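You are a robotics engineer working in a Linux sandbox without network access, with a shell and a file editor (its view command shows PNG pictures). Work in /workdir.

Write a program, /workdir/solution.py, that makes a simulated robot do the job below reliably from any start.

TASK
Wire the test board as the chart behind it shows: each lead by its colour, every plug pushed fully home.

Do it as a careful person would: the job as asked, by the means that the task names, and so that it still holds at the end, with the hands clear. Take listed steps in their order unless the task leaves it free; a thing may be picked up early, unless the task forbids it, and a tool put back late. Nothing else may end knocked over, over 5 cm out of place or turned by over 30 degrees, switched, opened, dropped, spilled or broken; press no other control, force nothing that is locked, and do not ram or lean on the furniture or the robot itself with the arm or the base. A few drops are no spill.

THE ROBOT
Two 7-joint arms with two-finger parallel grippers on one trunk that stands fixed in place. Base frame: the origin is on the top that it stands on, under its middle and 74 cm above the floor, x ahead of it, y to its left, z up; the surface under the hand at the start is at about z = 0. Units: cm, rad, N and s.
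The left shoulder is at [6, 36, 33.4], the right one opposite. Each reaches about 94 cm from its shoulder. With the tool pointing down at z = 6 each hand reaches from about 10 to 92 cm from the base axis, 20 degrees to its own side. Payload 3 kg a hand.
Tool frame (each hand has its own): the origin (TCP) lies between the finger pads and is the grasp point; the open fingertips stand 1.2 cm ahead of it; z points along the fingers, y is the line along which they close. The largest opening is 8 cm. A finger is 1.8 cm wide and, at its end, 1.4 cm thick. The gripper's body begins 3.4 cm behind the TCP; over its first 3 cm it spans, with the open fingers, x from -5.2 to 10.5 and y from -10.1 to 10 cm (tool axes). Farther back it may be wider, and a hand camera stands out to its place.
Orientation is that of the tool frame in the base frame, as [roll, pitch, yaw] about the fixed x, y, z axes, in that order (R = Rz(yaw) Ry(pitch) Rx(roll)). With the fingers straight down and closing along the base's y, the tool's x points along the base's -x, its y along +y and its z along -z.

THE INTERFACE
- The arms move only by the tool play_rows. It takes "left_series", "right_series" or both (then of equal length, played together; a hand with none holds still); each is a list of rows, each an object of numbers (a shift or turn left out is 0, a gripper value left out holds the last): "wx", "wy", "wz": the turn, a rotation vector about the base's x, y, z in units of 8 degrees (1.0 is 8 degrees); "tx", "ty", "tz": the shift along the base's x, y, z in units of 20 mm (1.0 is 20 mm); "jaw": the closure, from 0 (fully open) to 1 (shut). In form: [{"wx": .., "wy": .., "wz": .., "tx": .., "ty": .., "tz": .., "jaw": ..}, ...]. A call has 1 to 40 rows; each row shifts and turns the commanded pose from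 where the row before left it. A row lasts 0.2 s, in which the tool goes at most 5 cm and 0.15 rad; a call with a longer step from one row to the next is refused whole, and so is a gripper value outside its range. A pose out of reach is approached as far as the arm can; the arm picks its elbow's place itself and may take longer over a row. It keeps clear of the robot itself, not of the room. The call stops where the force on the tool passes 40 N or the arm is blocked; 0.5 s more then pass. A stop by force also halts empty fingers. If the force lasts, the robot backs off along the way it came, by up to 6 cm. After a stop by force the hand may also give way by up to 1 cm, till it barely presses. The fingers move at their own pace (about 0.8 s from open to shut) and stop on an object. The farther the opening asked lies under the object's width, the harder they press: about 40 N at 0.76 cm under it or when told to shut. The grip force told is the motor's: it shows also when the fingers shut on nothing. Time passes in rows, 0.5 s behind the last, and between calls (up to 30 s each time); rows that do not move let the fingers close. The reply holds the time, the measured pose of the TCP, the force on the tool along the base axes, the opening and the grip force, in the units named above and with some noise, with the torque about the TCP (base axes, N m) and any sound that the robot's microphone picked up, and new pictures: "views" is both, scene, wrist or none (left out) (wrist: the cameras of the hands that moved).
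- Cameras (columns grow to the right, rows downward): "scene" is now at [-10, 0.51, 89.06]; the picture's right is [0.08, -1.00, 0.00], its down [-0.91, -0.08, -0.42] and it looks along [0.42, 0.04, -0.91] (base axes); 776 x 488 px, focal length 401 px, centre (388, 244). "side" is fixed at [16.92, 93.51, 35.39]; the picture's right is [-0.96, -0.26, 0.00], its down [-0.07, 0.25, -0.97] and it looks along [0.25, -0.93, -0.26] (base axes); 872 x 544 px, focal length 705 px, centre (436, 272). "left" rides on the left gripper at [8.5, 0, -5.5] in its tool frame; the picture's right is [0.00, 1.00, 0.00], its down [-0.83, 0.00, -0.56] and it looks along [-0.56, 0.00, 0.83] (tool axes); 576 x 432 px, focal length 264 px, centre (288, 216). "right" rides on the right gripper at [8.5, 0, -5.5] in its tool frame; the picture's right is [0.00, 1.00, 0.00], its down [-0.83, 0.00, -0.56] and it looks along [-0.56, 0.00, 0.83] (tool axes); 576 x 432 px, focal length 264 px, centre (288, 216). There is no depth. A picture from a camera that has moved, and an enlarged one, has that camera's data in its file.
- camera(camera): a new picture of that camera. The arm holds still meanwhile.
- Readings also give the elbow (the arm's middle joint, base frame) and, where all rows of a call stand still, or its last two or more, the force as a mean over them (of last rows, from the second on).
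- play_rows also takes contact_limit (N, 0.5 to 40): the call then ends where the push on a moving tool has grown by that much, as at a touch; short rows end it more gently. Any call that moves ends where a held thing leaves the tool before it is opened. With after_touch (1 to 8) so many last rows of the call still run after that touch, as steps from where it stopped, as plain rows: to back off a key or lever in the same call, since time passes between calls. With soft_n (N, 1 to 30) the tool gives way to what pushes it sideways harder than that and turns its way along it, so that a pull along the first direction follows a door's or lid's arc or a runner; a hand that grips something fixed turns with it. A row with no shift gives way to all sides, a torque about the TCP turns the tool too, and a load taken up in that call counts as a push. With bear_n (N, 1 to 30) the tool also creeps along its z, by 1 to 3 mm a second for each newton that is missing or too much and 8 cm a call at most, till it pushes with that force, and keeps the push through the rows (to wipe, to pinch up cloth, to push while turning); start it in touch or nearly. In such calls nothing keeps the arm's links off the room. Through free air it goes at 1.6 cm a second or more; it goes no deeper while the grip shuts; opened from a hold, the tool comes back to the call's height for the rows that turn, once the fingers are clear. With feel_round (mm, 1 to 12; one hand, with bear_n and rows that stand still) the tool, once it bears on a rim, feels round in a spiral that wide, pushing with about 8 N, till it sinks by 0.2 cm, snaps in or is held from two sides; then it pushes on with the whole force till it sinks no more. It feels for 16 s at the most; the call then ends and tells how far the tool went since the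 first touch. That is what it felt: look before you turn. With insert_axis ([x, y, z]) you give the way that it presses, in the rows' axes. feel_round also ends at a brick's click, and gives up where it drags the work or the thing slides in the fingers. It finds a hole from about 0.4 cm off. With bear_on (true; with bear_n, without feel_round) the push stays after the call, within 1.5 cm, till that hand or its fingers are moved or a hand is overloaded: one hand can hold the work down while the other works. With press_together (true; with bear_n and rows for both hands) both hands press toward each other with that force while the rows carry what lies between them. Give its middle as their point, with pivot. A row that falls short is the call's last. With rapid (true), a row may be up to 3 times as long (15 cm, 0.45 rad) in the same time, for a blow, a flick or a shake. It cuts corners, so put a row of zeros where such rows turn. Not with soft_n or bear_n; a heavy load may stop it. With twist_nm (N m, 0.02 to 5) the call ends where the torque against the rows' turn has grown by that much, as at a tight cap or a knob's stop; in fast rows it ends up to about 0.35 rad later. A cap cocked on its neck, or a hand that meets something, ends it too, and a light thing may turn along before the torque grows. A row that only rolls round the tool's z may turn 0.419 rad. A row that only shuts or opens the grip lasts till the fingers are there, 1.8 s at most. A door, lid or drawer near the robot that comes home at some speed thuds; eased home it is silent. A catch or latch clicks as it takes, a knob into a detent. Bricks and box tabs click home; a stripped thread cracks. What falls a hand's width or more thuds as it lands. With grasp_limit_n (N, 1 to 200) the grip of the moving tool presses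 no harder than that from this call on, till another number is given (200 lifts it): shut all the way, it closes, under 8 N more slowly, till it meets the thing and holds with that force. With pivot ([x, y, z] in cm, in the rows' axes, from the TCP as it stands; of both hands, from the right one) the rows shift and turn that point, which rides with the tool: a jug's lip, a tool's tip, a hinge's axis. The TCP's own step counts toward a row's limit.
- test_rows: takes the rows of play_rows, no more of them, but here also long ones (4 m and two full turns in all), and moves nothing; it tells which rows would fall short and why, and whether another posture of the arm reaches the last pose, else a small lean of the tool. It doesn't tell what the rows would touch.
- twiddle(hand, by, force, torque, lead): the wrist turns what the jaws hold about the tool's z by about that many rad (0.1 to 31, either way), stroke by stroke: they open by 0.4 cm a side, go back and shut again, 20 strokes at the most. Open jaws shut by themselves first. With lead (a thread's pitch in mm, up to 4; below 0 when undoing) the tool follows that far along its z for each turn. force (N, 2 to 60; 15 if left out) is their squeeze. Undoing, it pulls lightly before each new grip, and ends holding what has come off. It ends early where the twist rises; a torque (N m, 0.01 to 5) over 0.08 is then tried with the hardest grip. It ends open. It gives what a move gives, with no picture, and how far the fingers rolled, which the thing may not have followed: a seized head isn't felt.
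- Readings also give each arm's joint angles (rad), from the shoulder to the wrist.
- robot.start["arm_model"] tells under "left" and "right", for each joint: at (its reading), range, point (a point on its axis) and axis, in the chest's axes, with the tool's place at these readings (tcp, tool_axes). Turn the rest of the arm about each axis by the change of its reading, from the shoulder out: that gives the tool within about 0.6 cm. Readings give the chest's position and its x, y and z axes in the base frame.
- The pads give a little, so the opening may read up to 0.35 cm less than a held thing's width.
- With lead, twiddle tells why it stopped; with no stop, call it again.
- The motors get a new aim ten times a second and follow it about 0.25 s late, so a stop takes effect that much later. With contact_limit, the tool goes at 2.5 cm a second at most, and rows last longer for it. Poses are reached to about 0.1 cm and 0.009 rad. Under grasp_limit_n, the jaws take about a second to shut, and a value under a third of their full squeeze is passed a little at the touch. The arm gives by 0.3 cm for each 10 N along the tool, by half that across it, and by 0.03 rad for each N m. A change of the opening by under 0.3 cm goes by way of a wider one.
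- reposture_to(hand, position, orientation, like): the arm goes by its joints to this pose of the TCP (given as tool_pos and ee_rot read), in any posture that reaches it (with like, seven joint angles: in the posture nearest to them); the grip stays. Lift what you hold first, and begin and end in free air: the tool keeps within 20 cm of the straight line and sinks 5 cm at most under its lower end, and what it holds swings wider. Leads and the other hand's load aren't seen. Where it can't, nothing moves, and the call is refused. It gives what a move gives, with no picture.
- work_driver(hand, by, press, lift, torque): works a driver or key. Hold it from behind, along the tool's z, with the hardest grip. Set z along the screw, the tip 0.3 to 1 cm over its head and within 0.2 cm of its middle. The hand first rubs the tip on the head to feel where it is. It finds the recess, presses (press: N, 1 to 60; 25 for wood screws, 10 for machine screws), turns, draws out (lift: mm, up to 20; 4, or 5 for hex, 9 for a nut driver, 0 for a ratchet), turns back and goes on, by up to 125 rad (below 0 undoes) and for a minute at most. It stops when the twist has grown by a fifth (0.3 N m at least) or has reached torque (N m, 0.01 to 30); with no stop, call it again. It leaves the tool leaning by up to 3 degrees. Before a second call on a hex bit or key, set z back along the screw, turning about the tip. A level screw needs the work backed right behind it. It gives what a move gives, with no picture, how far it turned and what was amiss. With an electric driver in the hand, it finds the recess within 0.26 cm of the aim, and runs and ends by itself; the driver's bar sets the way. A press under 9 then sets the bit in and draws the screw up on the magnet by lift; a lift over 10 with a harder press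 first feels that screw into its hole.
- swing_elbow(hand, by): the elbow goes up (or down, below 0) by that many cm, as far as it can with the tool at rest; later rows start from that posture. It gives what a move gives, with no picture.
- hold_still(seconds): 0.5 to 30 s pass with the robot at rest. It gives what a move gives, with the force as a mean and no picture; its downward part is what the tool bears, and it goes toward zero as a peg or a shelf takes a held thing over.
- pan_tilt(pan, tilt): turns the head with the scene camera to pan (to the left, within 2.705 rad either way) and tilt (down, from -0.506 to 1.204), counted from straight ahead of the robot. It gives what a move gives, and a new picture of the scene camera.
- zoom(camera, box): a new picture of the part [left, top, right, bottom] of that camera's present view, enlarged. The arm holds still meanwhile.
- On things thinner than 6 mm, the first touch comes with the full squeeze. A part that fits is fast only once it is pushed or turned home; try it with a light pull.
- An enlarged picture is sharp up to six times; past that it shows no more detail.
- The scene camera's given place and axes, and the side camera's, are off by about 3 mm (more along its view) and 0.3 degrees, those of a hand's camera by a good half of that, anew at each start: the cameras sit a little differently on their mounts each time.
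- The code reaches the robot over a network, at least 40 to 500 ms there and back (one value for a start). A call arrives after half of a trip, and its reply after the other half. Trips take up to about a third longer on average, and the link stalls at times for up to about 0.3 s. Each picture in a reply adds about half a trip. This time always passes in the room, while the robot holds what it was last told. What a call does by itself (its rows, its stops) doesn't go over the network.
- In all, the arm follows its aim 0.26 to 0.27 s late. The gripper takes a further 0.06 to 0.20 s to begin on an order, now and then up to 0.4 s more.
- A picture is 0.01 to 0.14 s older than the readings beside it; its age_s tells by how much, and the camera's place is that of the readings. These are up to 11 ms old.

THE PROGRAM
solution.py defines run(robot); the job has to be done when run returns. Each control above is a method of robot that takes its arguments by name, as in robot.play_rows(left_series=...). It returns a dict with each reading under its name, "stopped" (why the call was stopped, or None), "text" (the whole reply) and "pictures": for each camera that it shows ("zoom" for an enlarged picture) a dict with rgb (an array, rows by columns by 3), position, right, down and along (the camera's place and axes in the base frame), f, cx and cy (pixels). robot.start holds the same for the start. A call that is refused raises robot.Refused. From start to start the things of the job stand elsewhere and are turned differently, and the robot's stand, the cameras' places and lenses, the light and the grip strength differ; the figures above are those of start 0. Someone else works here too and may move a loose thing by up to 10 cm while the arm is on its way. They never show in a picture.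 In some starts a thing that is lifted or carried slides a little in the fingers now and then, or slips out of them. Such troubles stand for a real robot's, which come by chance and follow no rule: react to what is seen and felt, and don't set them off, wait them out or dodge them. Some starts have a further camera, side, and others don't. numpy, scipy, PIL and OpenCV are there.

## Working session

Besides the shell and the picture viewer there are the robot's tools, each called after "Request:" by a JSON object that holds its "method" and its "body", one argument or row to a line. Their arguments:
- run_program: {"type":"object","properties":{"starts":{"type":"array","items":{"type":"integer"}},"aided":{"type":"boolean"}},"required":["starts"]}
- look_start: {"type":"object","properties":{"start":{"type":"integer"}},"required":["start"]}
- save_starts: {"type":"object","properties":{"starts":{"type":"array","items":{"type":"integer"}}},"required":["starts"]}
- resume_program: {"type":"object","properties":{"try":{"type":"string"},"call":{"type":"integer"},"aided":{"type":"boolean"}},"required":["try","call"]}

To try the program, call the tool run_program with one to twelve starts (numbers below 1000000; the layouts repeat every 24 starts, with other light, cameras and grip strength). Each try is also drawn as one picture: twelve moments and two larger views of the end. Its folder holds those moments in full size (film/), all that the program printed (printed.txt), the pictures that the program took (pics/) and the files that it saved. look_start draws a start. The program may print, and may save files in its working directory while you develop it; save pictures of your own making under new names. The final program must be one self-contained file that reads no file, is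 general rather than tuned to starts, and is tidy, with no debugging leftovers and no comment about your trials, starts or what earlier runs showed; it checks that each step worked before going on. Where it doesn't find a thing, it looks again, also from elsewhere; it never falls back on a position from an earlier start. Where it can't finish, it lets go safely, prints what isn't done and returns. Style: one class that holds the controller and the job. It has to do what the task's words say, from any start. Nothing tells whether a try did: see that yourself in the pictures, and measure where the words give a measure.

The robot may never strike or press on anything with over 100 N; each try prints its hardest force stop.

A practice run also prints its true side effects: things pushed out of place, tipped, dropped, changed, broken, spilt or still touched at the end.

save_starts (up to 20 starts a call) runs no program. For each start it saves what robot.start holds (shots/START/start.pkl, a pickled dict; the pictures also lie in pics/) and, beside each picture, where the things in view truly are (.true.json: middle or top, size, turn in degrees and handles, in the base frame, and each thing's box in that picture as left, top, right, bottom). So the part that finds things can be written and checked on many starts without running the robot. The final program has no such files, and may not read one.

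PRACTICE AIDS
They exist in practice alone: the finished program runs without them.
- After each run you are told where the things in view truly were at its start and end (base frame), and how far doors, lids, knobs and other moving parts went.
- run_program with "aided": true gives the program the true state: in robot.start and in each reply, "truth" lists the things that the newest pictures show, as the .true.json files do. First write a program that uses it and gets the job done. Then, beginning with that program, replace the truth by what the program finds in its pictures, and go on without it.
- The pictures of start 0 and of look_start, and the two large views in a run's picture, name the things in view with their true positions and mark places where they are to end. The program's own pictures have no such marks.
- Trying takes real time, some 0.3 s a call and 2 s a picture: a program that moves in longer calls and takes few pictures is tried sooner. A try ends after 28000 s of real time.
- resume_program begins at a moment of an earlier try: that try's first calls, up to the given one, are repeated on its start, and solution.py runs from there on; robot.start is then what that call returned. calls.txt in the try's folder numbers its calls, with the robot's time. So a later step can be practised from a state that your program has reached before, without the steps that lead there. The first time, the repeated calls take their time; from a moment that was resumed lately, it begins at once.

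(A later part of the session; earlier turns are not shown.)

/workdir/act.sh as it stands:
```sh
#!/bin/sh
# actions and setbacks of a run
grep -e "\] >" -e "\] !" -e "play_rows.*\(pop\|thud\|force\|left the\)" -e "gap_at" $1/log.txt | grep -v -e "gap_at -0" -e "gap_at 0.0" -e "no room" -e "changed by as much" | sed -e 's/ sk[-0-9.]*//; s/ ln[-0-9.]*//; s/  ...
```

```bash
cd /workdir; sed -n 1,400p src/30_job.py
```

```text
# ---------------------------------------------------------------- the job

class Wiring:
    """The controller and the job. A step that fails raises RuntimeError and is tried anew."""

    def __init__(self, robot):
        self.robot, self.state = robot, robot.start
        self.postures, self.shades, self.mounts = {}, {}, {}
        for hand in HANDS:
            pic, (position, axes) = robot.start["pictures"][hand], self.pose(hand)
            self.mounts[hand] = dict(pic, position=(pic["position"] - position) @ axes,
                                     **{key: pic[key] @ axes for key in ("right", "down", "along")})
        self.scene, self.scene_shift = None, np.zeros(3)
        self.origin, self.yaw, self.span = None, 0.0, None
        self.sockets, self.loops, self.zones, self.spots = [], {}, {}, None
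        self.plugs, self.maps, self.sweeps = [], {}, {}
        self.misses, self.shifted, self.doubtful = [], [], False

    # ------------------------------------------------------------ moving

    def pose(self, hand):
        return (np.array(self.state[f"{hand}_tool_pos"]),
                Rotation.from_euler("xyz", self.state[f"{hand}_ee_rot"]).as_matrix())

    def rows(self, hand, waypoints, step, angle=0.13):
        """Rows that lead from the hand's pose through these poses in straight lines."""
        rows, (position, axes) = [], self.pose(hand)
        for target, target_axes in waypoints:
            shift, turn = target - position, Rotation.from_matrix(target_axes @ axes.T).as_rotvec()
            count = int(max(np.linalg.norm(shift) / step, np.linalg.norm(turn) / angle)) + 1
            rows += [dict(zip(ROW_KEYS, (np.r_[shift / 2, np.degrees(turn) / 8] / count).tolist()))] * count
            position, axes = target, target_axes
        return rows

    def play(self, hand, rows, **options):
        self.state = self.robot.play_rows(**{f"{hand}_series": rows}, **options)
        self.doubtful |= "pop" in self.state.get("heard", "")
        return self.state["stopped"]

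    def move(self, hand, *waypoints, step=4.0, opening=None, **options):
        """Goes through the poses, and tells whether the hand got to the last."""
        rows = self.rows(hand, waypoints, step) + [{"tx": 0.0}]
        if opening:
            rows[0] = dict(rows[0], jaw=1 - opening / 8)
        for first in range(0, len(rows), 40):
            if self.play(hand, rows[first:first + 40], **options):
                return False
        return np.linalg.norm(self.pose(hand)[0] - waypoints[-1][0]) < 0.8

    def flight(self, start, end):
        """A way between two poses that stays above the board."""
        return [(at_height(position, max(position[2], FLIGHT_Z)), axes) for position, axes in (start, end)] + [end]

    def fly(self, hand, position, axes, opening=None):
        if not self.move(hand, *self.flight(self.pose(hand), (position, axes)), opening=opening):
            raise RuntimeError(f"the {hand} hand fell short of its aim")

    def reaches(self, hand, *waypoints):
        rows = self.rows(hand, waypoints, np.inf, np.inf)
        return "fall short" not in self.robot.test_rows(**{f"{hand}_series": rows})["text"]

    def set_opening(self, hand, opening):
        self.play(hand, [{"jaw": 1 - opening / 8}])
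        return self.state[f"{hand}_width"]

    def grips(self, hand, widths=(0.06, 8.0)):
        """Whether the fingers press on something of such a width."""
        return widths[0] < self.state[f"{hand}_width"] < widths[1] and self.state[f"{hand}_grip_force"] > 10

    def park(self, hand):
        """Takes the hand out of the way of the head camera and the other arm, always in one posture."""
        place, axes = np.array(PARK[hand]), tool_axes(0.0)
        for tilt, back in ((0.0, 0.0), (-0.3, 0.0), (0.3, 5.0), (-0.3, 3.0)):
            here, present = self.pose(hand)
            if np.linalg.norm(here - place) > 2:
                self.move(hand, (np.array([here[0] - back, here[1], max(here[2], FLIGHT_Z)]), turned(0.0, tilt) @ present),
                          (np.array([40.0, here[1], max(here[2], 30.0)]), axes), (place, axes))
        joints = self.state[f"{hand}_joint angles"]
        posture = self.postures.setdefault(hand, joints)
        if self.pose(hand)[0][2] > 24 and np.abs(np.subtract(joints, posture)).max() > 0.5:
            self.state = self.robot.reposture_to(hand=hand, position=place.tolist(),
                                                 orientation=[np.pi, 0.0, np.pi], like=list(posture))

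    # ------------------------------------------------------------ looking

    def zoom(self, camera, points):
        """An enlarged picture that just holds these points."""
        view, shift = self.scene, self.scene_shift
        if camera in HANDS:
            mount, (position, axes), shift = self.mounts[camera], self.pose(camera), np.zeros(3)
            view = dict(mount, position=position + axes @ mount["position"],
                        **{key: axes @ mount[key] for key in ("right", "down", "along")})
        size, pixels = np.array(view["rgb"].shape[1::-1]), project(view, points - shift)
        half = size / 2 * np.clip((np.ptp(pixels, axis=0) / size).max(), 1 / 6, 1)
        middle = np.clip((pixels.min(0) + pixels.max(0)) / 2, half, size - half)
        box = np.clip([middle - half, middle + half], 0, size).ravel().tolist()
        pic = self.robot.zoom(camera=camera, box=box)["pictures"]["zoom"]
        return dict(pic, position=pic["position"] + shift)

    def from_board(self, points):
        """Depth behind the board's front, distance to the left and height."""
        return (points - self.origin) @ turned(self.yaw)

    def at_board(self, place, depth=0.0, across=0.0, up=0.0):
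        return place + turned(self.yaw) @ (depth, across, up)

    def read_task(self):
        """Finds the sockets by their labels, and in the chart the colour that belongs to each."""
        for pan, tilt in ((0.0, 1.05), (0.12, 0.95), (-0.12, 1.12), (0.0, 1.0)):
            self.state = self.robot.pan_tilt(pan=pan, tilt=tilt)
            self.scene = self.state["pictures"]["scene"]
            self.shades["scene"] = table_shade(self.scene)
            labels = self.find_labels(20 * pan)
            if len(labels) < 2:
                continue
            middle = np.mean([labels[0].place, labels[-1].place], 0) * (1, 1, 0)
            rows = read_chart(self.zoom("scene", middle + lattice((8, 26), (-29, 29), 14.0)))
            if len(rows) != len(TINTS) or {row.colour for row in rows} != set(TINTS):
                continue
            matches = np.array([[same_word(word, label.word) for label in labels]
                                for row in rows for word in row.words])
            words, chosen = linear_sum_assignment(-matches)
            if len(words) == len(matches) and matches[words, chosen].min() > 0.35:
                self.lay_out([(rows[word // 2].colour, labels[label].place)
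                              for word, label in zip(words, chosen)])
                return
        raise RuntimeError("the chart could not be matched with the board's labels")

    def find_labels(self, offset):
        """The row of labels on top of the devices, from left to right."""
        labels = []
        for y in np.array([37.5, 12.5, -12.5, -37.5]) + offset:
            middle = np.array([46.0, y, 0.0])
            pic = self.zoom("scene", middle + lattice((-9, 9), (-17, 17), DEVICE_TOP))
            labels += [label for label in read_labels(pic, middle)
                       if all(np.linalg.norm(label.place - known.place) > 1.5 for known in labels)]
        row_x = np.median([label.place[0] for label in labels] or [0])
        return sorted((label for label in labels if abs(label.place[0] - row_x) < 3),
                      key=lambda label: -label.place[1])

    def lay_out(self, labelled):
        """Sets up the board's frame and its sockets from the places of their labels."""
        places = np.array([place for _, place in labelled])
        self.yaw = -np.arctan(np.polyfit(places[:, 1], places[:, 0], 1)[0])
        self.origin = at_height(self.at_board(places.mean(0), -LABEL_DEPTH), 0.0)
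        across = self.from_board(places)[:, 1]
        self.span = (across.min() - 5.0, across.max() + 6.0)
        self.sockets = [SimpleNamespace(colour=colour, across=y, shape=None, seen={}, wired_by=None, home=False)
                        for (colour, _), y in zip(labelled, across)]
        self.sockets.sort(key=lambda socket: -socket.across)

    def place_of(self, socket):
        return self.at_board(self.origin, 0.0, socket.across, SOCKET_Z)

    def align_cameras(self):
        """Corrects the head camera's place by a socket that a hand's camera has measured."""
        socket = min(self.sockets, key=lambda socket: abs(socket.across))
        hand = HANDS[int(self.place_of(socket)[1] > 0)]
        self.scene_shift = at_height(self.measure(hand, socket) - self.place_of(socket), 0.0)
        self.origin = self.origin + self.scene_shift
        for colour in COLOURS:
            left, right = (self.plug_in(socket) for socket in self.sockets if socket.colour == colour)
            loop = cable_shapes(left.centre[None], self.yaw, right, 1)[0]
            self.loops[colour] = np.array([self.at_board(left.centre, 4), *loop, self.at_board(right.centre, 4)])
            self.zones[colour] = distance_map(self.loops[colour], True)
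        spots = lattice(self.origin[0] + np.arange(-24.5, -6, 1.5), np.arange(MAP_Y[0] + 7, MAP_Y[1] - 6, 1.5), BODY[2])
        self.spots = spots[np.min([strain(hand, spots, tool_axes(self.yaw, LEAN)) for hand in HANDS], 0) < 6]

    def plug_in(self, socket):
        return SimpleNamespace(colour=socket.colour, centre=self.at_board(self.place_of(socket), -BODY[0]), yaw=self.yaw)

    def on_map(self, points):
        """Where points above the table show on the head camera's map."""
        eye = self.scene["position"]
        return eye + (points - eye) * (eye[2] - 0.7) / (eye[2] - points[..., 2:])

    def measure(self, hand, socket):
        """Where a socket's mouth is, as this hand's camera sees it from two sides."""
        guess, axes = self.place_of(socket), tool_axes(self.yaw, LEAN)
        homeward = 1 if hand == "left" else -1
        for height, sides in ((5.0, (4.0, -4.0)), (4.0, (2.5, -2.5)), (5.0, (7.0, 0.0)), (6.5, (3.0, -3.0)), (4.0, (8.0, 2.0))):
            poses = [(self.at_board(guess, -4.5, homeward * side, height), axes) for side in sides]
            if hand in socket.seen or not self.reaches(hand, *self.flight(self.pose(hand), poses[0]), poses[1]):
                continue
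            self.fly(hand, *poses[0], opening=8.0)
            pics = [self.zoom(hand, guess + cube(2.6))]
            self.move(hand, poses[1])
            pics.append(self.zoom(hand, guess + cube(2.6)))
            sights = {shape: [find_outline(pic, guess, self.yaw, shape, 1.4) for pic in pics]
                      for shape in OUTLINE}
            shape = max(sights, key=lambda shape: min(contrast for _, contrast in sights[shape]))
            place, miss = triangulate(pics, [pixel for pixel, _ in sights[shape]])
            if miss < 0.08 and (np.abs(place - guess) < (1.6, 1.4, 0.6)).all():
                socket.seen[hand], socket.shape = place, shape
        if hand not in socket.seen:
            raise RuntimeError(f"a socket for the {socket.colour} lead was not found")
        return socket.seen[hand]

    def open_sockets(self, colour):
        return [socket for socket in self.sockets if socket.colour == colour and not socket.wired_by]

    def survey(self):
        """Maps the cables and the loose plugs from the head camera."""
        for hand in HANDS:
            self.park(hand)
        pics = [self.zoom("scene", lattice((10, 52), (-3 * side, 60 * side))) for side in (1, -1)]
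        self.read_table([(pic, pic["rgb"].shape[0]) for pic in pics], self.shades["scene"])

    def read_table(self, views, shade):
        """Finds the loose plugs, the socket that each is meant for, and the leads that lie on its cable."""
        depth, across, _ = np.moveaxis(self.from_board(map_points(0.0)), -1, 0)
        covered = (depth > -PLANK_LIP) & (across > self.span[0] - 0.5) & (across < self.span[1] + 0.5)
        self.maps, self.plugs = colour_maps(views, shade, covered), []
        wired = [self.plug_in(socket) for socket in self.sockets if socket.wired_by]
        for plug in wired:
            plug.centre = self.on_map(plug.centre)
        for colour, mask in self.maps.items():
            found = [plug for plug in find_plugs(mask, colour) if all(
                other.colour != colour or np.linalg.norm(plug.centre - other.centre) > 3 for other in wired)]
            wanted = len(self.open_sockets(colour))
            self.doubtful |= wanted < min(2, sum(plug.score > 1.1 for plug in found))
            self.plugs += self.pair_off(found[:wanted], [socket for socket in self.sockets if socket.colour == colour])
        for plug in self.plugs + wired:
            plug.cable, plug.yaws = trace_cable(self.maps, plug, 19.0)
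            plug.line = np.r_[plug.centre + np.outer(np.arange(1, -1.5, -0.5), heading(plug.yaw)), plug.cable]
            plug.covers, plug.pins = set(), set()
        for upper, lower in permutations(self.plugs + wired, 2):
            if upper.colour != lower.colour and lies_on(self.maps, upper, lower):
                upper.pins.add(lower.colour)
                lower.covers.add(upper.colour)
        self.map_sweeps()

    def map_sweeps(self):
        """Maps how far each place is from each loose plug with its cable, and from each lead's way to the board."""
        for plug in self.plugs:
            outline = np.array([(2.6, 0, 0), (-1.4, 0, 0), (-1.4, 0.7, 0), (1.4, 0.7, 0), (1.4, -0.7, 0), (-1.4, -0.7, 0)])
            plug.distances = distance_map([*plug.centre + outline @ turned(plug.yaw).T, *plug.cable])
        for colour, loop in self.loops.items():
            points = np.concatenate([loop] + [plug.line for plug in self.plugs if plug.colour == colour])
            self.sweeps[colour] = distance_map(cv2.convexHull(points[:, :2].astype(np.float32))[:, 0], True)

    def pair_off(self, plugs, sockets):
        """Gives a lead's loose plugs the sockets that keep it from crossing itself, and each its partner."""
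        if len(plugs) == 2:
            leftward = np.cross(UP, heading(plugs[0].yaw) + heading(plugs[1].yaw))
            plugs.sort(key=lambda plug: -plug.centre @ leftward)
            ends = list(plugs)
        else:
            ends = [self.plug_in(socket) if socket.wired_by else None for socket in sockets]
            for plug in plugs:
                ends[min((0, 1), key=lambda end: (bool(ends[end]), np.linalg.norm(self.place_of(sockets[end]) - plug.centre)))] = plug
        for plug in plugs:
            end = int(plug is ends[1])
            plug.socket, plug.side, plug.partner = sockets[end], 1 - 2 * end, ends[1 - end]
        return plugs

    def search(self):
        """Maps the table anew from the hands' cameras, for plugs that the head camera missed."""
        views = []
        for hand, y in (("left", -26.0), ("left", 0.0), ("right", 26.0)):
            self.park(OTHER[hand])
            self.fly(hand, np.array([31.0, y, 25.0]), tool_axes(0.0), opening=8.0)
            views.append((self.robot.camera(camera=hand)["pictures"][hand], 280))
        self.park("right")
        self.read_table(views, table_shade(views[1][0]))

    def refine(self, hand, plug):
        """Corrects a lying plug's place by the camera of the hand above it."""
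        lift = np.mean([socket.seen[hand][2] - SOCKET_Z for socket in self.sockets if hand in socket.seen] or [0])
        pic = self.zoom(hand, plug.centre + cube(3.5))
        self.shades[hand] = np.median(np.log(pic["rgb"][::4, ::4].reshape(-1, 3) + 4.0), 0)

        def poses(values):
            return plug.centre + lift * UP + values[:, :2] @ np.eye(3)[:2], turned(plug.yaw + values[:, 2])

        fit = fit_plug(pic, self.shades[hand], plug.colour, poses, (0.5, 0.5, 0.08))
        if fit.score < 0.4 or np.linalg.norm(fit.values[:2]) > 1.6:
            raise RuntimeError(f"the {plug.colour} plug is no longer where it was")
        return SimpleNamespace(colour=plug.colour, centre=fit.centre, yaw=plug.yaw + fit.values[2])

    def find_in_hand(self, hand, colour, held):
        """The held plug's centre and axes in the tool's frame, starting from what was last known."""
        position, axes = self.pose(hand)
        centre, plug_axes = position + axes @ held.centre, axes @ held.axes
        pic = self.zoom(hand, centre + cube(2.0))

        def poses(values):
            return centre + values[:, :3] @ plug_axes.T, plug_axes @ turned(0.0, values[:, 3])

        fit = fit_plug(pic, self.shades[hand], colour, poses, (0.2, 0.2, 0.2, 0.07))
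        if fit.score < 0.4:
            raise RuntimeError(f"the {colour} plug was not seen clearly in the fingers")
        return SimpleNamespace(centre=(fit.centre - position) @ axes, axes=axes.T @ fit.axes)

    def gap_at(self, socket):
        """How far the plug in this socket stands out of it; None if it isn't there."""
        hand = socket.wired_by
        home = self.at_board(socket.seen[hand], -BODY[0])
        self.fly(hand, self.at_board(home, -2.0, 0.0, 7.0), tool_axes(self.yaw, LEAN), opening=8.0)
        pic = self.zoom(hand, home + cube(2.6))

        def poses(values):
            return home + values @ turned(self.yaw).T, turned(np.full(len(values), self.yaw))

        fit = fit_plug(pic, self.shades[hand], socket.colour, poses, (0.5, 0.08, 0.01))
        return -fit.values[0] if fit.score > 0.4 else None

    # ------------------------------------------------------------ planning

    def headroom(self, points):
        """The least height of these points over the table, the board and the plugs in it."""
        depth, across, height = self.from_board(points).T
        beside = (across < self.span[0] - 0.5) | (across > self.span[1] + 0.5)
        floor = np.select([beside, depth > 1.2, depth > -0.4, depth > -PLANK_LIP - 0.3],
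                          [0.0, KNOB_TOP + 0.3, DEVICE_TOP + 0.2, PLANK_TOP + 0.2], 0.0)
        for socket in self.sockets:
            if socket.wired_by:
                over = (np.abs(across - socket.across) < BODY[1] + 0.4) & (depth > -BODY[0] - BOOT_END - 0.5)
                floor = np.where(over, np.maximum(floor, SOCKET_Z + BODY[2] + 0.2), floor)
        return (height - floor).min()

    def plugs_under(self, spots, but):
        """Whether any loose plug but this one lies under these spots."""
        for plug in self.plugs:
            along, across, _ = ((spots - plug.centre) @ turned(plug.yaw)).T
            half = np.where(np.abs(along) < BODY[0] + 0.1, BODY[1], np.where(along > 0, 0.6, 0.35))
            if plug is not but and ((np.abs(along) < 2.8) & (np.abs(across) < half + 0.1)).any():
                return True
        return False

    def cables_under(self, spots, but):
        """The share of these spots with a cable on the table, and with one that hangs from a socket."""
        heights = np.interp(self.from_board(spots)[:, 0], (-14, -6), (0.7, SOCKET_Z))
        wired = {socket.colour for socket in self.sockets if socket.wired_by}
        shares = []
        for points, colours, weights in ((spots, COLOURS, 1), (self.on_map(at_height(spots, heights[:, None])), wired, heights > 1)):
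            weights = weights * (nearest(but.distances, points[:, None]) > 0.55)
            shares.append(sum((sample(self.maps[colour], map_pixels(points)[None]) * weights).mean() for colour in colours))
        return shares

    def grip_on(self, hand, plug, grips):
        """The least awkward of these grips for this hand; None if it has room for none."""
        best = None
        for cost, skew, lean, back, slack in grips:
            if best and cost >= best.cost:
                break
            on_body = back < BODY[0]
            grip = grip_pose(plug, SimpleNamespace(skew=skew, lean=lean, back=back, slack=slack, clear=0.2 + 0.1 * on_body))
            cost += strain(hand, grip.position, grip.axes)
            if best and cost >= best.cost:
                continue
            spots = at_height(grip.position, 0.0) + finger_prints(grip.opening) @ turned(grip.yaw).T
            if self.headroom(grip.position + hand_points(grip.opening) @ grip.axes.T) < 0 or self.plugs_under(spots, plug):
                continue
            lying, hanging = self.cables_under(spots, plug)
            grip.cost = cost + (0.5 * (lying > 0.01) + 2 * lying if on_body else 30 * lying) + 40 * hanging
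            grip.clear += 0.25 * (on_body and lying > 0.01)
            if not best or grip.cost < best.cost:
                best = grip
        return best and grip_pose(plug, best)

    def trapped(self, colour, centres, yaw, cables):
        """From 0 to 1: how far this lead's loop, once wired, lies on a plug at these centres or on its cable."""
        zone, ends = self.zones[colour], centres[:, None] + np.outer((-BOOT_END, 2.6), heading(yaw))
        return np.maximum(ramp(np.minimum(nearest(zone, centres[:, None]) - 1.8, nearest(zone, ends)), 1.4, 0.0),
                          0.8 * ramp(nearest(zone, cables), 0.5, -1.5))

    def upset(self, plug, partners):
        """How much wiring this plug would cross, swing round or drag its partner at each of these places."""
        back, across, _ = (self.from_board(self.plug_in(plug.socket).centre) - self.from_board(partners)).T
        distance = np.hypot(back, across)
        swing = ramp(distance, 13, 29) * (0.9 + 0.03 * back)
        return 12 * ramp(plug.side * across, 4, -1) + 6 * ramp(swing, 1.2, 1.75) + 10 * ramp(distance + 0.4 * back, 42, 52)

    def harms(self, plug, centres, yaw, cables, pins):
        """For each loose plug: what wiring it would risk with this one at each of these centres.

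        A plug under a wired loop is trapped; one on the lead's way, or on its cable, is dragged along.
        """
        harms = np.zeros((len(centres), len(self.plugs)))
        for index, other in enumerate(self.plugs):
            if other is plug.partner:
                harms[:, index] = self.upset(other, centres)
            elif other is not plug:
                swept, pinned = ramp(nearest(self.sweeps[other.colour], centres[:, None]), 2.0, 0.5), pins[other.colour]
                harms[:, index] = (14 * self.trapped(other.colour, centres, yaw, cables) + 2.5 * swept + 5 * pinned
                                   + 8 * swept * pinned + 4 * ramp(np.linalg.norm(centres - other.centre, axis=1), 5.0, 3.5))
        return harms

    def spread(self, plug, places, partners):
        """What counts against a plug lying too near its partner, on the wrong side of it or too far from it."""
        apart = self.from_board(places) - self.from_board(partners)
        return 12 * ramp(plug.side * apart[..., 1], 7.0, 2.0) + 12 * ramp(np.linalg.norm(apart, axis=-1), 22.0, 32.0)

    def prospects(self, plug):
        """For each spot on the table and each loose plug: the cost of laying this one there and wiring that one."""
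        spots, axes = self.spots, tool_axes(self.yaw, LEAN)
        cables = cable_shapes(spots, self.yaw, plug.partner, plug.side)[:, :17]
```

```bash
cd /workdir; sed -n 400,720p src/30_job.py; cat src/90_dev.py
```

```text
        cables = cable_shapes(spots, self.yaw, plug.partner, plug.side)[:, :17]
        lines = np.concatenate([spots[:, None] + np.outer(np.arange(-2, 3), heading(self.yaw)), cables], 1)
        way = np.linalg.norm(spots - plug.centre, axis=1)
        costs = (1 + 0.03 * way + 6 * ramp(way, 4.5, 2.5) + ramp(self.from_board(spots)[:, 0], -19, -27)
                 + 0.2 * self.shifted.count(plug.colour) ** 2 + np.min([strain(hand, spots, axes) for hand in HANDS], 0)
                 + sum(4.5 if self.open_sockets(colour) else 8.0 for colour in plug.covers))
        pins = dict.fromkeys(COLOURS, 0.0)
        for other in self.plugs:
            if other is not plug:
                costs += 6 * ramp(np.linalg.norm((spots - other.centre) @ turned(self.yaw) / (1.4, 1, 1), axis=1), 5.5, 3.5)
            if other.colour != plug.colour:
                costs += 3 * ramp(nearest(other.distances, spots[:, None]), 2.5, 0.8)
                pins[other.colour] = np.maximum(pins[other.colour], ramp(nearest(other.distances, lines), 1.6, 0.6))
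        for colour in set(COLOURS) - {plug.colour}:
            costs += 2 * pins[colour] + (0.8 if self.open_sockets(colour) else 8) * self.trapped(colour, spots, self.yaw, cables)
        harms = self.harms(plug, spots, self.yaw, cables, pins)
        harms[:, self.rank(plug)] = 0.3 + np.min([strain(hand, spots, axes) + strain(hand, self.before(plug.socket), axes)
                                                  for hand in HANDS], 0)
        return costs[:, None] + harms

    def rank(self, plug):
        return [other is plug for other in self.plugs].index(True)

    def before(self, socket):
        """About where the TCP is as it begins to push a plug into this socket."""
        return self.at_board(self.place_of(socket), -3.0, 0.0, 0.8)

    def work_out(self, way):
        """Finds the grip for a way to move a plug, and its cost for each place where it may end."""
        way.grip, way.costs = self.grip_on(way.hand, way.plug, way.grips), np.inf
        if way.grip:
            way.axes = tool_axes(self.yaw, way.grip.lean)
            way.ends = (self.before(way.plug.socket)[None] if way.kind == self.wire else
                        at_height(self.at_board(self.spots, -way.grip.back), way.grip.position[2]))
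            way.costs = way.grip.cost + strain(way.hand, way.ends, way.axes)
            for miss in self.misses:
                if miss.kind == way.kind and miss.plug.socket is way.plug.socket:
                    same_place = np.linalg.norm(miss.plug.centre - way.plug.centre) < 3
                    way.costs += 1.5 * same_place + (1.0 + 1.5 * same_place) * (miss.hand == way.hand)
        return way

    def best_way(self, ways):
        """The move to make now, judged by all that it then takes to wire one more plug with the least harm."""
        ways = [way for way in ways if way.grip]
        stays = np.concatenate([plug.harms for plug in self.plugs]) + 12 * np.eye(len(self.plugs))
        moves = np.full((len(self.plugs), len(self.spots), len(self.plugs)), np.inf)
        for way in ways:
            index = self.rank(way.plug)
            if way.kind == self.wire:
                stays[index, index] = min(stays[index, index], way.costs[0])
            else:
                moves[index] = np.minimum(moves[index], way.costs[:, None] + way.plug.prospects)
        # A lead stays as it is, or has one plug moved, or one and then the other.
        sequels, present, least = {}, {}, {}
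        for index, plug in enumerate(self.plugs):
            present[plug.colour] = sum(row for row, other in zip(stays, self.plugs) if other.colour == plug.colour)
            sequels[index] = self.spread(plug, self.spots, plug.partner.centre)[:, None] if plug.partner else np.inf
            if plug.partner and len(self.open_sockets(plug.colour)) == 2:
                pairs, mate = self.spread(plug, self.spots[:, None], self.spots), self.rank(plug.partner)
                sequels[index] = sequels[index] + np.minimum((pairs[..., None] + moves[mate]).min(1), stays[mate])
            least[plug.colour] = np.minimum(least.get(plug.colour, present[plug.colour]), (moves[index] + sequels[index]).min(0))
        urgency = np.array([8.0 * (len(self.open_sockets(plug.colour)) == 1) - 6.0 * (not plug.partner) for plug in self.plugs])
        for way in ways:
            index, colour = self.rank(way.plug), way.plug.colour
            if way.kind == self.wire:
                totals = way.costs + np.delete(stays[:, index], index).sum() - urgency[index]
            else:
                plans = way.costs[:, None] + way.plug.prospects + sequels[index]
                plans[plans > present[colour] - 0.3] = np.inf
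                totals = (plans + sum(least.values()) - least[colour] - urgency).min(1) + 0.02 * way.costs
            way.end, way.cost = (way.ends[np.argmin(totals)], way.axes), totals.min()
        return min((way for way in ways if way.cost < np.inf), key=lambda way: way.cost, default=None)

    def decide(self):
        """The best move that the arms can make: to wire a plug or to lay one aside. None if there is none."""
        ways = []
        for plug in self.plugs:
            pins = {colour: colour in plug.pins for colour in COLOURS}
            plug.harms, kinds = self.harms(plug, plug.centre[None], plug.yaw, plug.cable[None], pins), [(self.wire, WIRING_GRIPS)]
            if plug.partner:
                plug.prospects = self.prospects(plug)
                kinds += [(self.shift, BODY_GRIPS), (self.draw_aside, CABLE_GRIPS)]
            ways += [self.work_out(SimpleNamespace(plug=plug, hand=hand, kind=kind, grips=grips))
                     for hand, (kind, grips) in product(HANDS, kinds)]
        for _ in range(40):
            way = self.best_way(ways)
            if not way or self.feasible(way):
                return way
            if way.kind != self.wire and self.reaches(way.hand, *self.approach(way)):
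                way.costs[np.linalg.norm(way.ends - way.end[0], axis=1) < 3] = np.inf
            else:
                way.grips = [grip for grip in way.grips if abs(grip[1] - way.grip.skew) > 0.2 or abs(grip[2] - way.grip.lean) > 0.15]
                self.work_out(way)
        return None

    def approach(self, way):
        grip = way.grip
        return self.flight(self.pose(way.hand), (grip.position + 8 * UP, grip.axes)) + [(grip.position, grip.axes)]

    def feasible(self, way):
        """Whether the arm can make this whole move from where it is."""
        approach, (position, axes) = self.approach(way), way.end
        if way.kind != self.wire and self.headroom(position + hand_points(3.0) @ axes.T) < 0:
            return False
        return self.reaches(way.hand, *approach, *self.carry_way(way.plug, approach[-1], way.end))

    # ------------------------------------------------------------ handling

    def hover(self, choice):
        hand, grip = choice.hand, choice.grip
        self.fly(hand, grip.position + 8 * UP, grip.axes, opening=grip.opening)
        if not self.feasible(choice):
            raise RuntimeError(f"the {hand} arm has too little room to carry the {choice.plug.colour} plug")

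    def close_on(self, choice, widths):
        """Lowers the fingers round a plug or its cable and shuts them; they should stop between these widths."""
        hand, grip, colour = choice.hand, choice.grip, choice.plug.colour
        self.move(hand, (at_height(grip.position, CARRY_Z), grip.axes))
        self.move(hand, (grip.position, grip.axes), step=0.5, contact_limit=6.0)
        if self.pose(hand)[0][2] > grip.position[2] + 0.6:
            self.let_go(hand, grip.opening)
            raise RuntimeError(f"the fingers met something beside the {colour} lead")
        width = self.set_opening(hand, 0.0)
        if not self.grips(hand, widths):
            self.let_go(hand, grip.opening)
            raise RuntimeError(f"the fingers closed to {width} cm on the {colour} lead")

    def pick(self, choice):
        """Takes a plug off the table, and tells how it sits in the tool's frame."""
        self.hover(choice)
        plug = self.refine(choice.hand, choice.plug)
        grip = grip_pose(plug, choice.grip)
        self.close_on(choice, (ON_SIDE[0], HELD_WIDTH[1]))
        position, axes = self.pose(choice.hand)
        return SimpleNamespace(centre=(plug.centre - position) @ axes * (1, 0, 1), axes=tool_axes(0.0, grip.lean).T)

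    def holding_pose(self, held, centre):
        """The tool's pose that puts the held plug there, level and facing the board."""
        axes = turned(self.yaw) @ held.axes.T
        return centre - axes @ held.centre, axes

    def carry_way(self, plug, start, end):
        """A low way between two poses that keeps a held plug clear of the board and the plugs in it.

        A plug whose cable runs under a wired loop first slides forward, so that the loop stays behind.
        """
        way, depth = [], -8.0
        if any(not self.open_sockets(colour) for colour in plug.covers) and self.from_board(start[0])[0] < depth:
            depth = -6.5
            way = [(start[0] + 0.8 * UP, start[1]),
                   (self.at_board(start[0], depth - self.from_board(start[0])[0], 0.0, 0.8), end[1])]
            start = way[-1]
        backed = [(self.at_board(at_height(position, CARRY_Z), min(0.0, depth - self.from_board(position)[0])), axes)
                  for position, axes in (start, end)]
        return [*way, (at_height(start[0], CARRY_Z), start[1]), *backed, (at_height(end[0], CARRY_Z - 0.8), end[1]), end]

    def carry(self, choice, end):
        hand = choice.hand
        arrived = self.move(hand, *self.carry_way(choice.plug, self.pose(hand), end), step=1.0, contact_limit=GENTLE)
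        if not self.grips(hand):
            raise RuntimeError(f"the {choice.plug.colour} plug slipped out of the fingers")
        if not arrived:
            raise RuntimeError(f"the {choice.plug.colour} lead was held back on its way")

    def insert(self, hand, socket, held):
        """Lines the plug up with its socket and pushes it home; tells whether it was heard to snap in."""
        mouth, tip = socket.seen[hand], BODY[0] + TIP_LENGTH[socket.shape]
        for reach in (3.0, 4.0, 5.0):
            held = self.find_in_hand(hand, socket.colour, held)
            lean = np.arcsin(held.axes[2, 0])
            if not 0.05 < lean < 0.6:
                raise RuntimeError(f"the {socket.colour} plug has turned in the fingers")
            self.move(hand, self.holding_pose(held, self.at_board(mouth, -tip - 0.35)), step=0.5, contact_limit=8.0)
            self.play(hand, [{"tx": 0.0}] * 3, bear_n=18.0, feel_round=reach, insert_axis=heading(self.yaw).tolist())
            position, axes = self.pose(hand)
            gap = (mouth - position - axes @ held.centre) @ heading(self.yaw) - BODY[0]
            snapped = "snap" in self.state.get("heard", "")
            if self.grips(hand, (1.0, 2.0)) and gap < 0.6:
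                return snapped
            self.move(hand, self.holding_pose(held, self.at_board(mouth, -tip - 2.0)), step=0.5)
            if not self.grips(hand, (1.0, 2.0)):
                raise RuntimeError("the plug slipped out of the fingers")
        raise RuntimeError(f"the {socket.colour} plug did not go in")

    def release(self, hand):
        """Opens just enough to clear the plug, and draws the fingers out upward."""
        self.set_opening(hand, 2.05)
        position, axes = self.pose(hand)
        self.move(hand, (self.at_board(position, -0.4, 0.0, 2.6), axes), step=1.0)

    def let_go(self, hand, opening):
        """Opens and rises gently; opens wider if something clings to the fingers."""
        position, axes = self.pose(hand)
        for wider in (0.0, 1.5, 3.0):
            self.set_opening(hand, min(8.0, opening + wider))
            if self.move(hand, (at_height(position, FLIGHT_Z), axes), step=1.0, contact_limit=GENTLE):
                return
            self.move(hand, (at_height(position, position[2] + 0.5), axes), step=1.0, contact_limit=GENTLE)

    def put_down(self, choice):
        """Lowers the held plug onto the table. One that is on its side gets room to roll upright."""
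        position, axes = self.pose(choice.hand)
        height = choice.grip.position[2] + 2.0 * self.grips(choice.hand, ON_SIDE)
        self.move(choice.hand, (at_height(position, height), axes), step=0.5, contact_limit=GENTLE)
        self.let_go(choice.hand, 2.6)

    def put_back(self, choice):
        """Takes a held plug back to where it lay, as far as its lead allows."""
        hand, grip = choice.hand, choice.grip
        position, axes = self.pose(hand)
        backed = self.at_board(position, min(0.0, -6.0 - self.from_board(position)[0]))
        self.move(hand, (backed, axes), (at_height(backed, CARRY_Z), axes), (at_height(grip.position, CARRY_Z), grip.axes),
                  step=1.0, contact_limit=GENTLE)
        self.put_down(choice)

    def wire(self, choice):
        hand, socket = choice.hand, choice.plug.socket
        mouth = self.measure(hand, socket)
        held = self.pick(choice)
        if not self.grips(hand, HELD_WIDTH):
            raise RuntimeError(f"the {socket.colour} plug lay on its side")
        self.carry(choice, self.holding_pose(held, self.at_board(mouth, -BODY[0] - TIP_LENGTH[socket.shape] - 2.0)))
        snapped = self.insert(hand, socket, held)
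        self.release(hand)
        socket.wired_by = hand
        if not snapped:
            self.secure(socket)

    def shift(self, choice):
        """Lays a plug aside, out of the way of the lead that is to be wired next."""
        self.pick(choice)
        self.lay_down(choice)

    def draw_aside(self, choice):
        """Lays aside a plug that no hand can take as it lies, by its cable."""
        self.hover(choice)
        self.close_on(choice, (0.06, 0.9))
        self.lay_down(choice)

    def lay_down(self, choice):
        self.shifted.append(choice.plug.colour)
        self.carry(choice, (choice.end[0] + 2 * UP, choice.end[1]))
        self.put_down(choice)

    def press_home(self, socket, gap):
        """Pushes a plug that stands out of its socket, with the fingers astride its boot."""
        hand, axes = socket.wired_by, tool_axes(self.yaw, LEAN)
        behind = self.at_board(socket.seen[hand], -gap - 2 * BODY[0] - 2.4, 0.0, 0.8)
        self.move(hand, (behind + 3 * UP, axes), opening=1.05)
        if self.move(hand, (behind, axes), (self.at_board(behind, 0.9), axes), step=0.5, contact_limit=5.0):
            self.play(hand, [{"tx": 0.0}] * 3, bear_n=22.0, feel_round=1.0, insert_axis=heading(self.yaw).tolist())
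        position, axes = self.pose(hand)
        self.move(hand, (self.at_board(position, -0.5), axes), (self.at_board(position, -0.5, 0.0, 3.0), axes), step=1.0)

    def secure(self, socket):
        """Looks whether a plug is home and pushes it if not. If it is gone, its socket counts as open."""
        for allowed, pushes_left in ((0.13, 2), (0.17, 1), (0.17, 0)):
            gap = self.gap_at(socket)
            socket.home = gap is not None and gap < allowed
            if socket.home:
                return
            if gap is not None and pushes_left:
                self.press_home(socket, gap)
        if gap is None:
            socket.wired_by = None

    def check(self):
        """Goes over every plug in the board."""
        self.doubtful = False
        for hand in HANDS:
            self.park(OTHER[hand])
            for socket in self.sockets:
                if socket.wired_by == hand:
                    self.secure(socket)

    def step(self):
        """Does the next thing that the table calls for."""
        self.survey()
        if self.doubtful:
            self.check()
            self.survey()
        if len(self.plugs) < sum(not socket.wired_by for socket in self.sockets):
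            self.search()
        choice = self.plugs and self.decide()
        if not choice:
            return False
        self.misses.append(choice)
        try:
            choice.kind(choice)
        except RuntimeError:
            if self.grips(choice.hand):
                self.put_back(choice)
            raise
        self.misses.pop()
        return True

    def run(self):
        for hand in HANDS:
            self.park(hand)
        self.read_task()
        self.align_cameras()
        stalls = 0
        for _ in range(36):
            try:
                if not all(socket.wired_by for socket in self.sockets):
                    stalls = 0 if self.step() else stalls + 1
                if all(socket.wired_by for socket in self.sockets):
                    self.check()
            except (RuntimeError, self.robot.Refused) as setback:
                print(f"Trying again: {setback}.")
            if stalls == 2 or all(socket.wired_by for socket in self.sockets):
                break
        for hand in HANDS:
            self.park(hand)


def run(robot):
    Wiring(robot).run()


# ================= dev hooks
import pickle as _pk, time as _tm, traceback as _tb
np.set_printoptions(precision=2, suppress=True, linewidth=200)
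_LOG = open("log.txt", "w"); _JL = open("joints.txt", "w"); _D = SimpleNamespace(calls=0, truth=None, fits=[], w=None, n=0, texts=[])
def _log(*a):
    print(f"[{_D.calls}]", *a, file=_LOG, flush=True)
def _fmt(v):
    if isinstance(v, SimpleNamespace):
        return "{" + " ".join(f"{k}={_fmt(x)}" for k, x in vars(v).items() if k not in ("axes", "seen", "word", "score", "shape", "wired_by", "position", "cost")) + "}"
    if isinstance(v, (float, np.floating)): return f"{v:.2f}"
    if isinstance(v, (list, tuple)): return "(" + " ".join(_fmt(x) for x in v) + ")"
    if isinstance(v, np.ndarray) and v.ndim > 1: return "M"
    return str(v)
class _Robot:
    def __init__(s, r):
        s.r, s.start, s.Refused = r, r.start, r.Refused
    def __getattr__(s, name):
        f = getattr(s.r, name)
        def g(**k):
            try:
                out = f(**k)
            except s.r.Refused as e:
                _log("REFUSED", name, e); raise
            _D.calls += 1
            if out.get("truth"): _D.truth = out["truth"]
            if name in ("play_rows", "reposture_to") and (out.get("stopped") or out.get("heard") or name != "play_rows"):
                h = "left" if "left_series" in k or k.get("hand") == "left" else "right"
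                _log("   ", name, h, out[h + "_tool_pos"], out[h + "_contact_force"], out[h + "_width"], (out.get("stopped") or "").split(": ")[-1][:60], out.get("heard", ""), out.get(f"the {h} tool went since the first touch", ""))
            if name == "play_rows":
                h = "left" if "left_series" in k else "right"
                print(_D.calls, h[0], out[h + "_tool_pos"], out[h + "_joint angles"], out[h + "_contact_force"], out[h + "_width"], file=_JL, flush=True)
            if name == "test_rows" and "short" in out["text"]: _log("   ", out["text"][:200])
            return out
        return g
def _wrap(name, before=False):
    f = getattr(Wiring, name)
    def g(self, *a, **k):
        if before: _log(">", name, _fmt(a))
        try:
            out = f(self, *a, **k)
        except RuntimeError as e:
            _log("!", name, e); raise
        if not before: _log(name, _fmt(out))
        return out
    setattr(Wiring, name, g)
for _n in ("measure", "gap_at", "set_opening"): _wrap(_n)
def _ch_txt(c):
    p = c.plug
    t = f"{c.kind.__name__} {p.colour[0]}{'L' if p.side > 0 else 'R'}({p.centre[0]:.0f},{p.centre[1]:.0f}) {(c.hand or '-')[0]} {c.cost:.1f}"
    if c.kind.__name__ != "wire": t += f" ->({c.end[0][0]:.0f},{c.end[0][1]:.0f})"
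    return t
def _act(name):
    f = getattr(Wiring, name)
    def g(self, c):
        _log(">", _ch_txt(c), f"sk{c.grip.skew:.2f} ln{c.grip.lean} bk{c.grip.back} sl{c.grip.slack} cl{c.grip.clear:.2f} g{c.grip.cost:.1f}" if c.grip else "")
        try:
            f(self, c)
        except RuntimeError as e:
            _log("!", e); raise
    g.__name__ = name
    setattr(Wiring, name, g)
for _n in ("wire", "shift", "draw_aside"): _act(_n)
for _n in ("press_home", "search", "check"): _wrap(_n, True)
_fit = fit_plug
def fit_plug(pic, shade, colour, poses, spread):
    out = _fit(pic, shade, colour, poses, spread)
    _D.colour, _D.shade = colour, shade
    c, a = poses(np.zeros((1, len(spread))))
    _D.fits.append(dict(call=_D.calls, centre0=c[0], axes0=a[0], centre=out.centre, axes=out.axes, score=out.score, n=len(spread), kind=_tb.extract_stack()[-2].name, colour=_D.colour, shade=_D.shade))
    _pk.dump(_D.fits, open("fits.pkl", "wb"))
    t = ""
    things = _D.truth.get("things", _D.truth) if isinstance(_D.truth, dict) else _D.truth
    P = [x for x in things or [] if x["name"] == _D.colour + " plug"]
    if P:
        x = min(P, key=lambda x: np.linalg.norm(out.centre - x["centre"]))
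        t = f"err {out.centre + 0.15 * out.axes[:, 0] - x['centre']} tilt {x.get('tilt')} rise {np.degrees(np.arcsin(out.axes[2, 0])):.1f}"
    _log("   fit", out.values, f"{out.score:.2f}", t)
    return out
_ch = Wiring.decide
def _choices(self):
    _log("plugs", " ".join(f"{p.colour[0]}({p.centre[0]:.0f},{p.centre[1]:.0f},{np.degrees(p.yaw):.0f}{'|' + ''.join(c[0] for c in p.covers) if p.covers else ''}{'?%.1f' % p.score if p.score < 1.1 else ''})" for p in self.plugs))
    m = self.maps
    im = np.stack([m["blue"] + m["white"], m["green"] + m["yellow"] + m["white"], m["red"] + m["yellow"] + m["white"]], -1)
    cv2.imwrite(f"map_{_D.calls:03d}.png", np.clip(im * 255, 0, 255).astype(np.uint8))
    return _ch(self)
Wiring.decide = _choices
_step = Wiring.step
def _st(self):
    _pk.dump({k: v for k, v in vars(self).items() if k not in ("robot", "read_task", "align_cameras", "state", "misses", "maps", "plugs", "sweeps")} | dict(misses=[]), open(f"state_{_D.calls:03d}.pkl", "wb"))
    return _step(self)
Wiring.step = _st
def _resumed(robot):
    w = Wiring.__new__(Wiring)
    path = open("/workdir/resume.txt").read().strip()
    vars(w).update(_pk.load(open(path, "rb")))
    _D.calls = int(path[-7:-4])
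    w.robot, w.state, w.plugs, w.sweeps = _Robot(robot), robot.start, [], {}
    w.read_task = w.align_cameras = lambda: None
    return w
def run(robot):
    w = Wiring(_Robot(robot)) if robot.start["time_s"] == 0 else _resumed(robot)
    try:
        w.run()
    finally:
        _log("end", w.state["time_s"], [s.wired_by and s.wired_by[0] for s in w.sockets])
        print("calls", _D.calls, "time", w.state["time_s"], "wired", sum(bool(s.wired_by) for s in w.sockets))
```

```bash
cd /workdir; for s in 16 9 6 18 14 22 2 23; do echo "== $s"; ./act.sh runs/017_start$s 70; done
```

```text
== 16
[17]gL(27,13) r 5.3>(21,13) [31]wL(35,5) r 3.7>(23,7) [45]WbR(34,25) r 0.0 [66]WbL(35,32) r -7.8 [87]wR(38,-4) l 7.8>(24,-4) [102]gL(21,13) r 3.9>(26,19) [116]WrL(30,-14) l 6.1 [137]yR(29,-19) l -1.0>(33,-29) g3.1 [151]WrR(28,-24) l -5.3 [172]yL(29,-10) l 4.5>(27,-16) [187]WwL(23,8) r 2.5 [204]WwR(26,-7) l -5.5 [225]WgR(30,-4) l 0.8 [237] !green lead was held back on its way [245]WgL(26,18) r 1.0 [275]WgR(32,-2) r -3.8 g2.7 [294] gap_at None [296] gap_at None [298] gap_at None [303]WgR(40,10) r -7.8 [306] !green plug is no longer where it was [310]WgR(40,10) l -5.3 [313] !green plug is no longer where it was [317]gR(40,10) r -5.2>(27,20) [320] !green plug is no longer where it was [325]WgR(40,10) r -2.3 [328] !green plug is no longer where it was [332]gR(40,10) r -1.1>(27,20) [335] !green plug is no longer where it was [340]WgR(40,10) l 0.2 [343] !green plug is no longer where it was [348]~gR(40,10) r 1.0>(25,20) bk3.0 g6.2 [354] !green lead was held back on its way [362]WgR(40,10) r 3.2 [368] !green plug lay on its side [376]~gR(39,12) r 2.9>(25,20) bk3.0 g3.2 [382] !green lead was held back on its way [390]WgR(39,11) l 5.7 [396] !green plug lay on its side [404]WgR(40,11) r 8.5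 [410] !green plug lay on its side [418]WgR(39,12) l 11.0 [424] !green plug lay on its side [432]WyL(27,-15) l 11.1 [453]WyR(31,-18) l 6.6 g3.9 [474]WgR(39,12) r 14.3 [480] !green plug lay on its side [488]WgR(39,12) l 7.5 [494] !green plug lay on its side [502]WgR(38,12) r 10.5 [508] !green plug lay on its side [516]WgR(39,13) l 13.0 [522] !green plug lay on its side [530]WgR(39,12) r 25.1 [536] !green plug lay on its side [545]WgR(40,12) l 27.8 [551] !green plug lay on its side [559]WgR(40,12) r 30.9 [565] !green plug lay on its side 
== 9
[17]wR(41,4) r 2.3>(22,7) [31]WrL(38,-17) l 0.0 [52]WrR(39,-18) l -6.7 g1.3 [73]yL(27,3) l 1.5>(23,-0) [87]WwL(38,14) r 0.0 [103]WwR(23,5) r -8.0 [122] gap_at 0.21 [122]press_home ({colour=white across=-19.81 home=False} 0.21) [135]yL(24,-0) r 1.5>(26,7) [150]WyR(27,-8) l 0.0 [172]WyL(28,9) r -7.7 [193]WgR(35,21) r 11.3 [214]WgL(41,30) r 6.5 g1.3 [235] gap_at 0.34 [235]press_home ({colour=green across=26.11 home=False} 0.34) [249]WbL(35,48) l 13.8 g1.3 
== 6
[17]wL(34,9) r 10.2>(22,10) [31]gL(30,11) r 1.8>(22,16) [45]WbR(39,19) r 0.0 [66]WbL(40,28) r -7.1 [87]WgR(22,1) r 3.1 [109]WgL(25,21) r -5.5 [130]wR(36,-3) r 7.0>(22,8) [144]yR(31,-8) l 5.0>(20,-14) [158]WrR(34,-31) l 2.7 [179]WrL(40,-22) l -4.2 [200]WyR(21,-14) l 5.0 [221]WyL(37,1) l -3.0 [242]WwR(27,13) r 4.8 [265]WwL(28,13) r -7.3 [272] !white lead was held back on its way [284]WwL(38,13) l -3.5 g4.5 [296] !fingers met something beside the white lead [301]WwL(38,13) r -0.9 g4.6 [313]check () [329] gap_at 0.13 [331] gap_at 0.15 [331]press_home ({colour=blue across=3.14 home=False} 0.15) [336] gap_at 0.18 [336]press_home ({colour=blue across=3.14 home=False} 0.18) 
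== 18
[17]WrR(26,-27) l 2.8 [38]WrL(30,-16) l -8.0 [60]wR(40,2) r 4.6>(20,4) [75]WyL(25,-1) l 0.9 [96]WyR(26,-9) l -5.5 [117]gL(36,21) r 3.0>(33,25) [131]gR(32,11) r 1.9>(24,17) [146]WwR(24,-2) r 0.2 [165] gap_at 0.23 [165]press_home ({colour=white across=-19.84 home=False} 0.23) [176]WwL(39,9) l -4.3 g3.7 [188] !white lead was held back on its way [197]WwL(39,9) r -2.5 g4.0 [210] play_rows right [39.92, -62.07, 42.18] [0.0, 1.3, 0.6] 2.01 pop, [212]check () [214] gap_at 0.40 [214]press_home ({colour=yellow across=6.44 home=False} 0.40) [220] gap_at 0.32 [220]press_home ({colour=yellow across=6.44 home=False} 0.32) [230] gap_at None [232] gap_at None [234] gap_at None [239] gap_at None [241] gap_at None [243] gap_at None [249]~wL(40,11) l 6.1>(19,-7) bk7.0 g5.1 [263]wL(26,-4) l -6.0>(26,-10) [278]WyR(32,-0) l -8.0 [295]WwL(27,-9) l -7.0 [311]WgR(25,17) r 0.0 [332]WgL(34,25) r -8.0 [353]WbR(35,31) r 0.4 [374]WbL(32,32) r -8.0 [391]check () [394] gap_at 0.10 
== 14
[17]bR(35,30) r 5.7>(30,32) [31]WgR(29,15) r 5.0 [53]WgL(38,26) r -3.0 [74]wL(30,9) r 1.5>(24,7) [88]wL(25,7) r 1.9>(23,13) [102]WbR(35,34) r 0.2 [125]WbL(32,33) r -7.8 [146]rL(32,-14) l 5.3>(36,-17) [160]yL(28,-9) l 4.2>(24,-5) [174]wR(34,-1) r 2.9>(26,5) [188]WyR(27,-19) l 0.8 [210]WyL(27,-1) l -8.0 [232]WrL(36,-17) l 0.0 [253]WrR(31,-24) l -8.0 [274]wR(26,6) l 3.3>(26,-7) [288]WwL(23,14) r 0.0 [304]WwR(27,-8) l -8.0 [323] gap_at 0.13 [323]press_home ({colour=white across=-19.80 home=False} 0.13) [329]check () 
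== 22
[17]yR(37,-9) l 1.5>(24,-10) [31]WrR(36,-31) l 0.0 [52]WrL(40,-21) l -7.8 [73]wR(40,2) r 4.4>(21,5) [88]WyL(32,1) l 2.5 [109]WyR(26,-10) l -5.5 [130]gR(32,11) r 10.8>(32,16) [144]gL(37,20) r 12.6>(38,32) [159]WwR(24,1) r 2.7 [181]WwL(38,9) l -5.3 g2.7 [202]bR(38,27) r 6.7>(24,14) [216]WgR(32,16) r 0.0 [237]WgL(38,32) r -7.8 [258]WbL(31,35) r 0.0 [279]WbR(26,12) r -8.0 [296]check () [300] gap_at 0.12 
== 2
[18]yL(31,-8) l 8.3>(24,-7) [32]yR(31,-18) l 7.2>(26,-14) [46]wR(41,-0) l 5.8>(23,-1) [61]WrL(39,-31) l 1.7 [83]WrR(31,-27) l -5.5 [104]gR(32,1) l 11.0>(20,-11) [122]WwR(24,-1) l 5.4 [144]WwL(33,4) l -4.2 [166]gL(27,11) r 1.9>(26,5) [180]WbR(38,15) r 0.0 [202]WbL(34,25) r -8.0 [223]gL(26,5) r 6.3>(23,10) [237]gR(20,-11) l 5.1>(21,2) [252]WyL(26,-7) l 1.2 [273]WyR(28,-13) l -7.0 [294]WgL(23,10) r 4.0 [319]WgR(23,4) r -7.3 [336]check () 
== 23
[17]bR(41,30) r 1.3>(37,32) [31]WgL(33,21) r 0.0 [52]WgR(34,11) r -8.0 [73]wL(39,5) r 1.4>(26,5) [88]wL(27,5) r 1.6>(23,8) [103]WbR(37,32) r 0.0 [124]WbL(37,32) r -7.6 [145]yL(28,-8) l 4.2>(22,-11) [160]rR(39,-26) l 3.2>(37,-32) [174]rL(38,-16) l 2.2>(38,-23) [189]WwL(24,9) r 0.8 [206]WwR(39,-5) l -7.9 [227]WyL(23,-11) l 1.0 [249]WyR(31,-16) l -5.3 g2.7 [270]WrL(39,-23) l 0.0 [292]WrR(37,-28) l -6.7 g1.3 [309]check () 
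```

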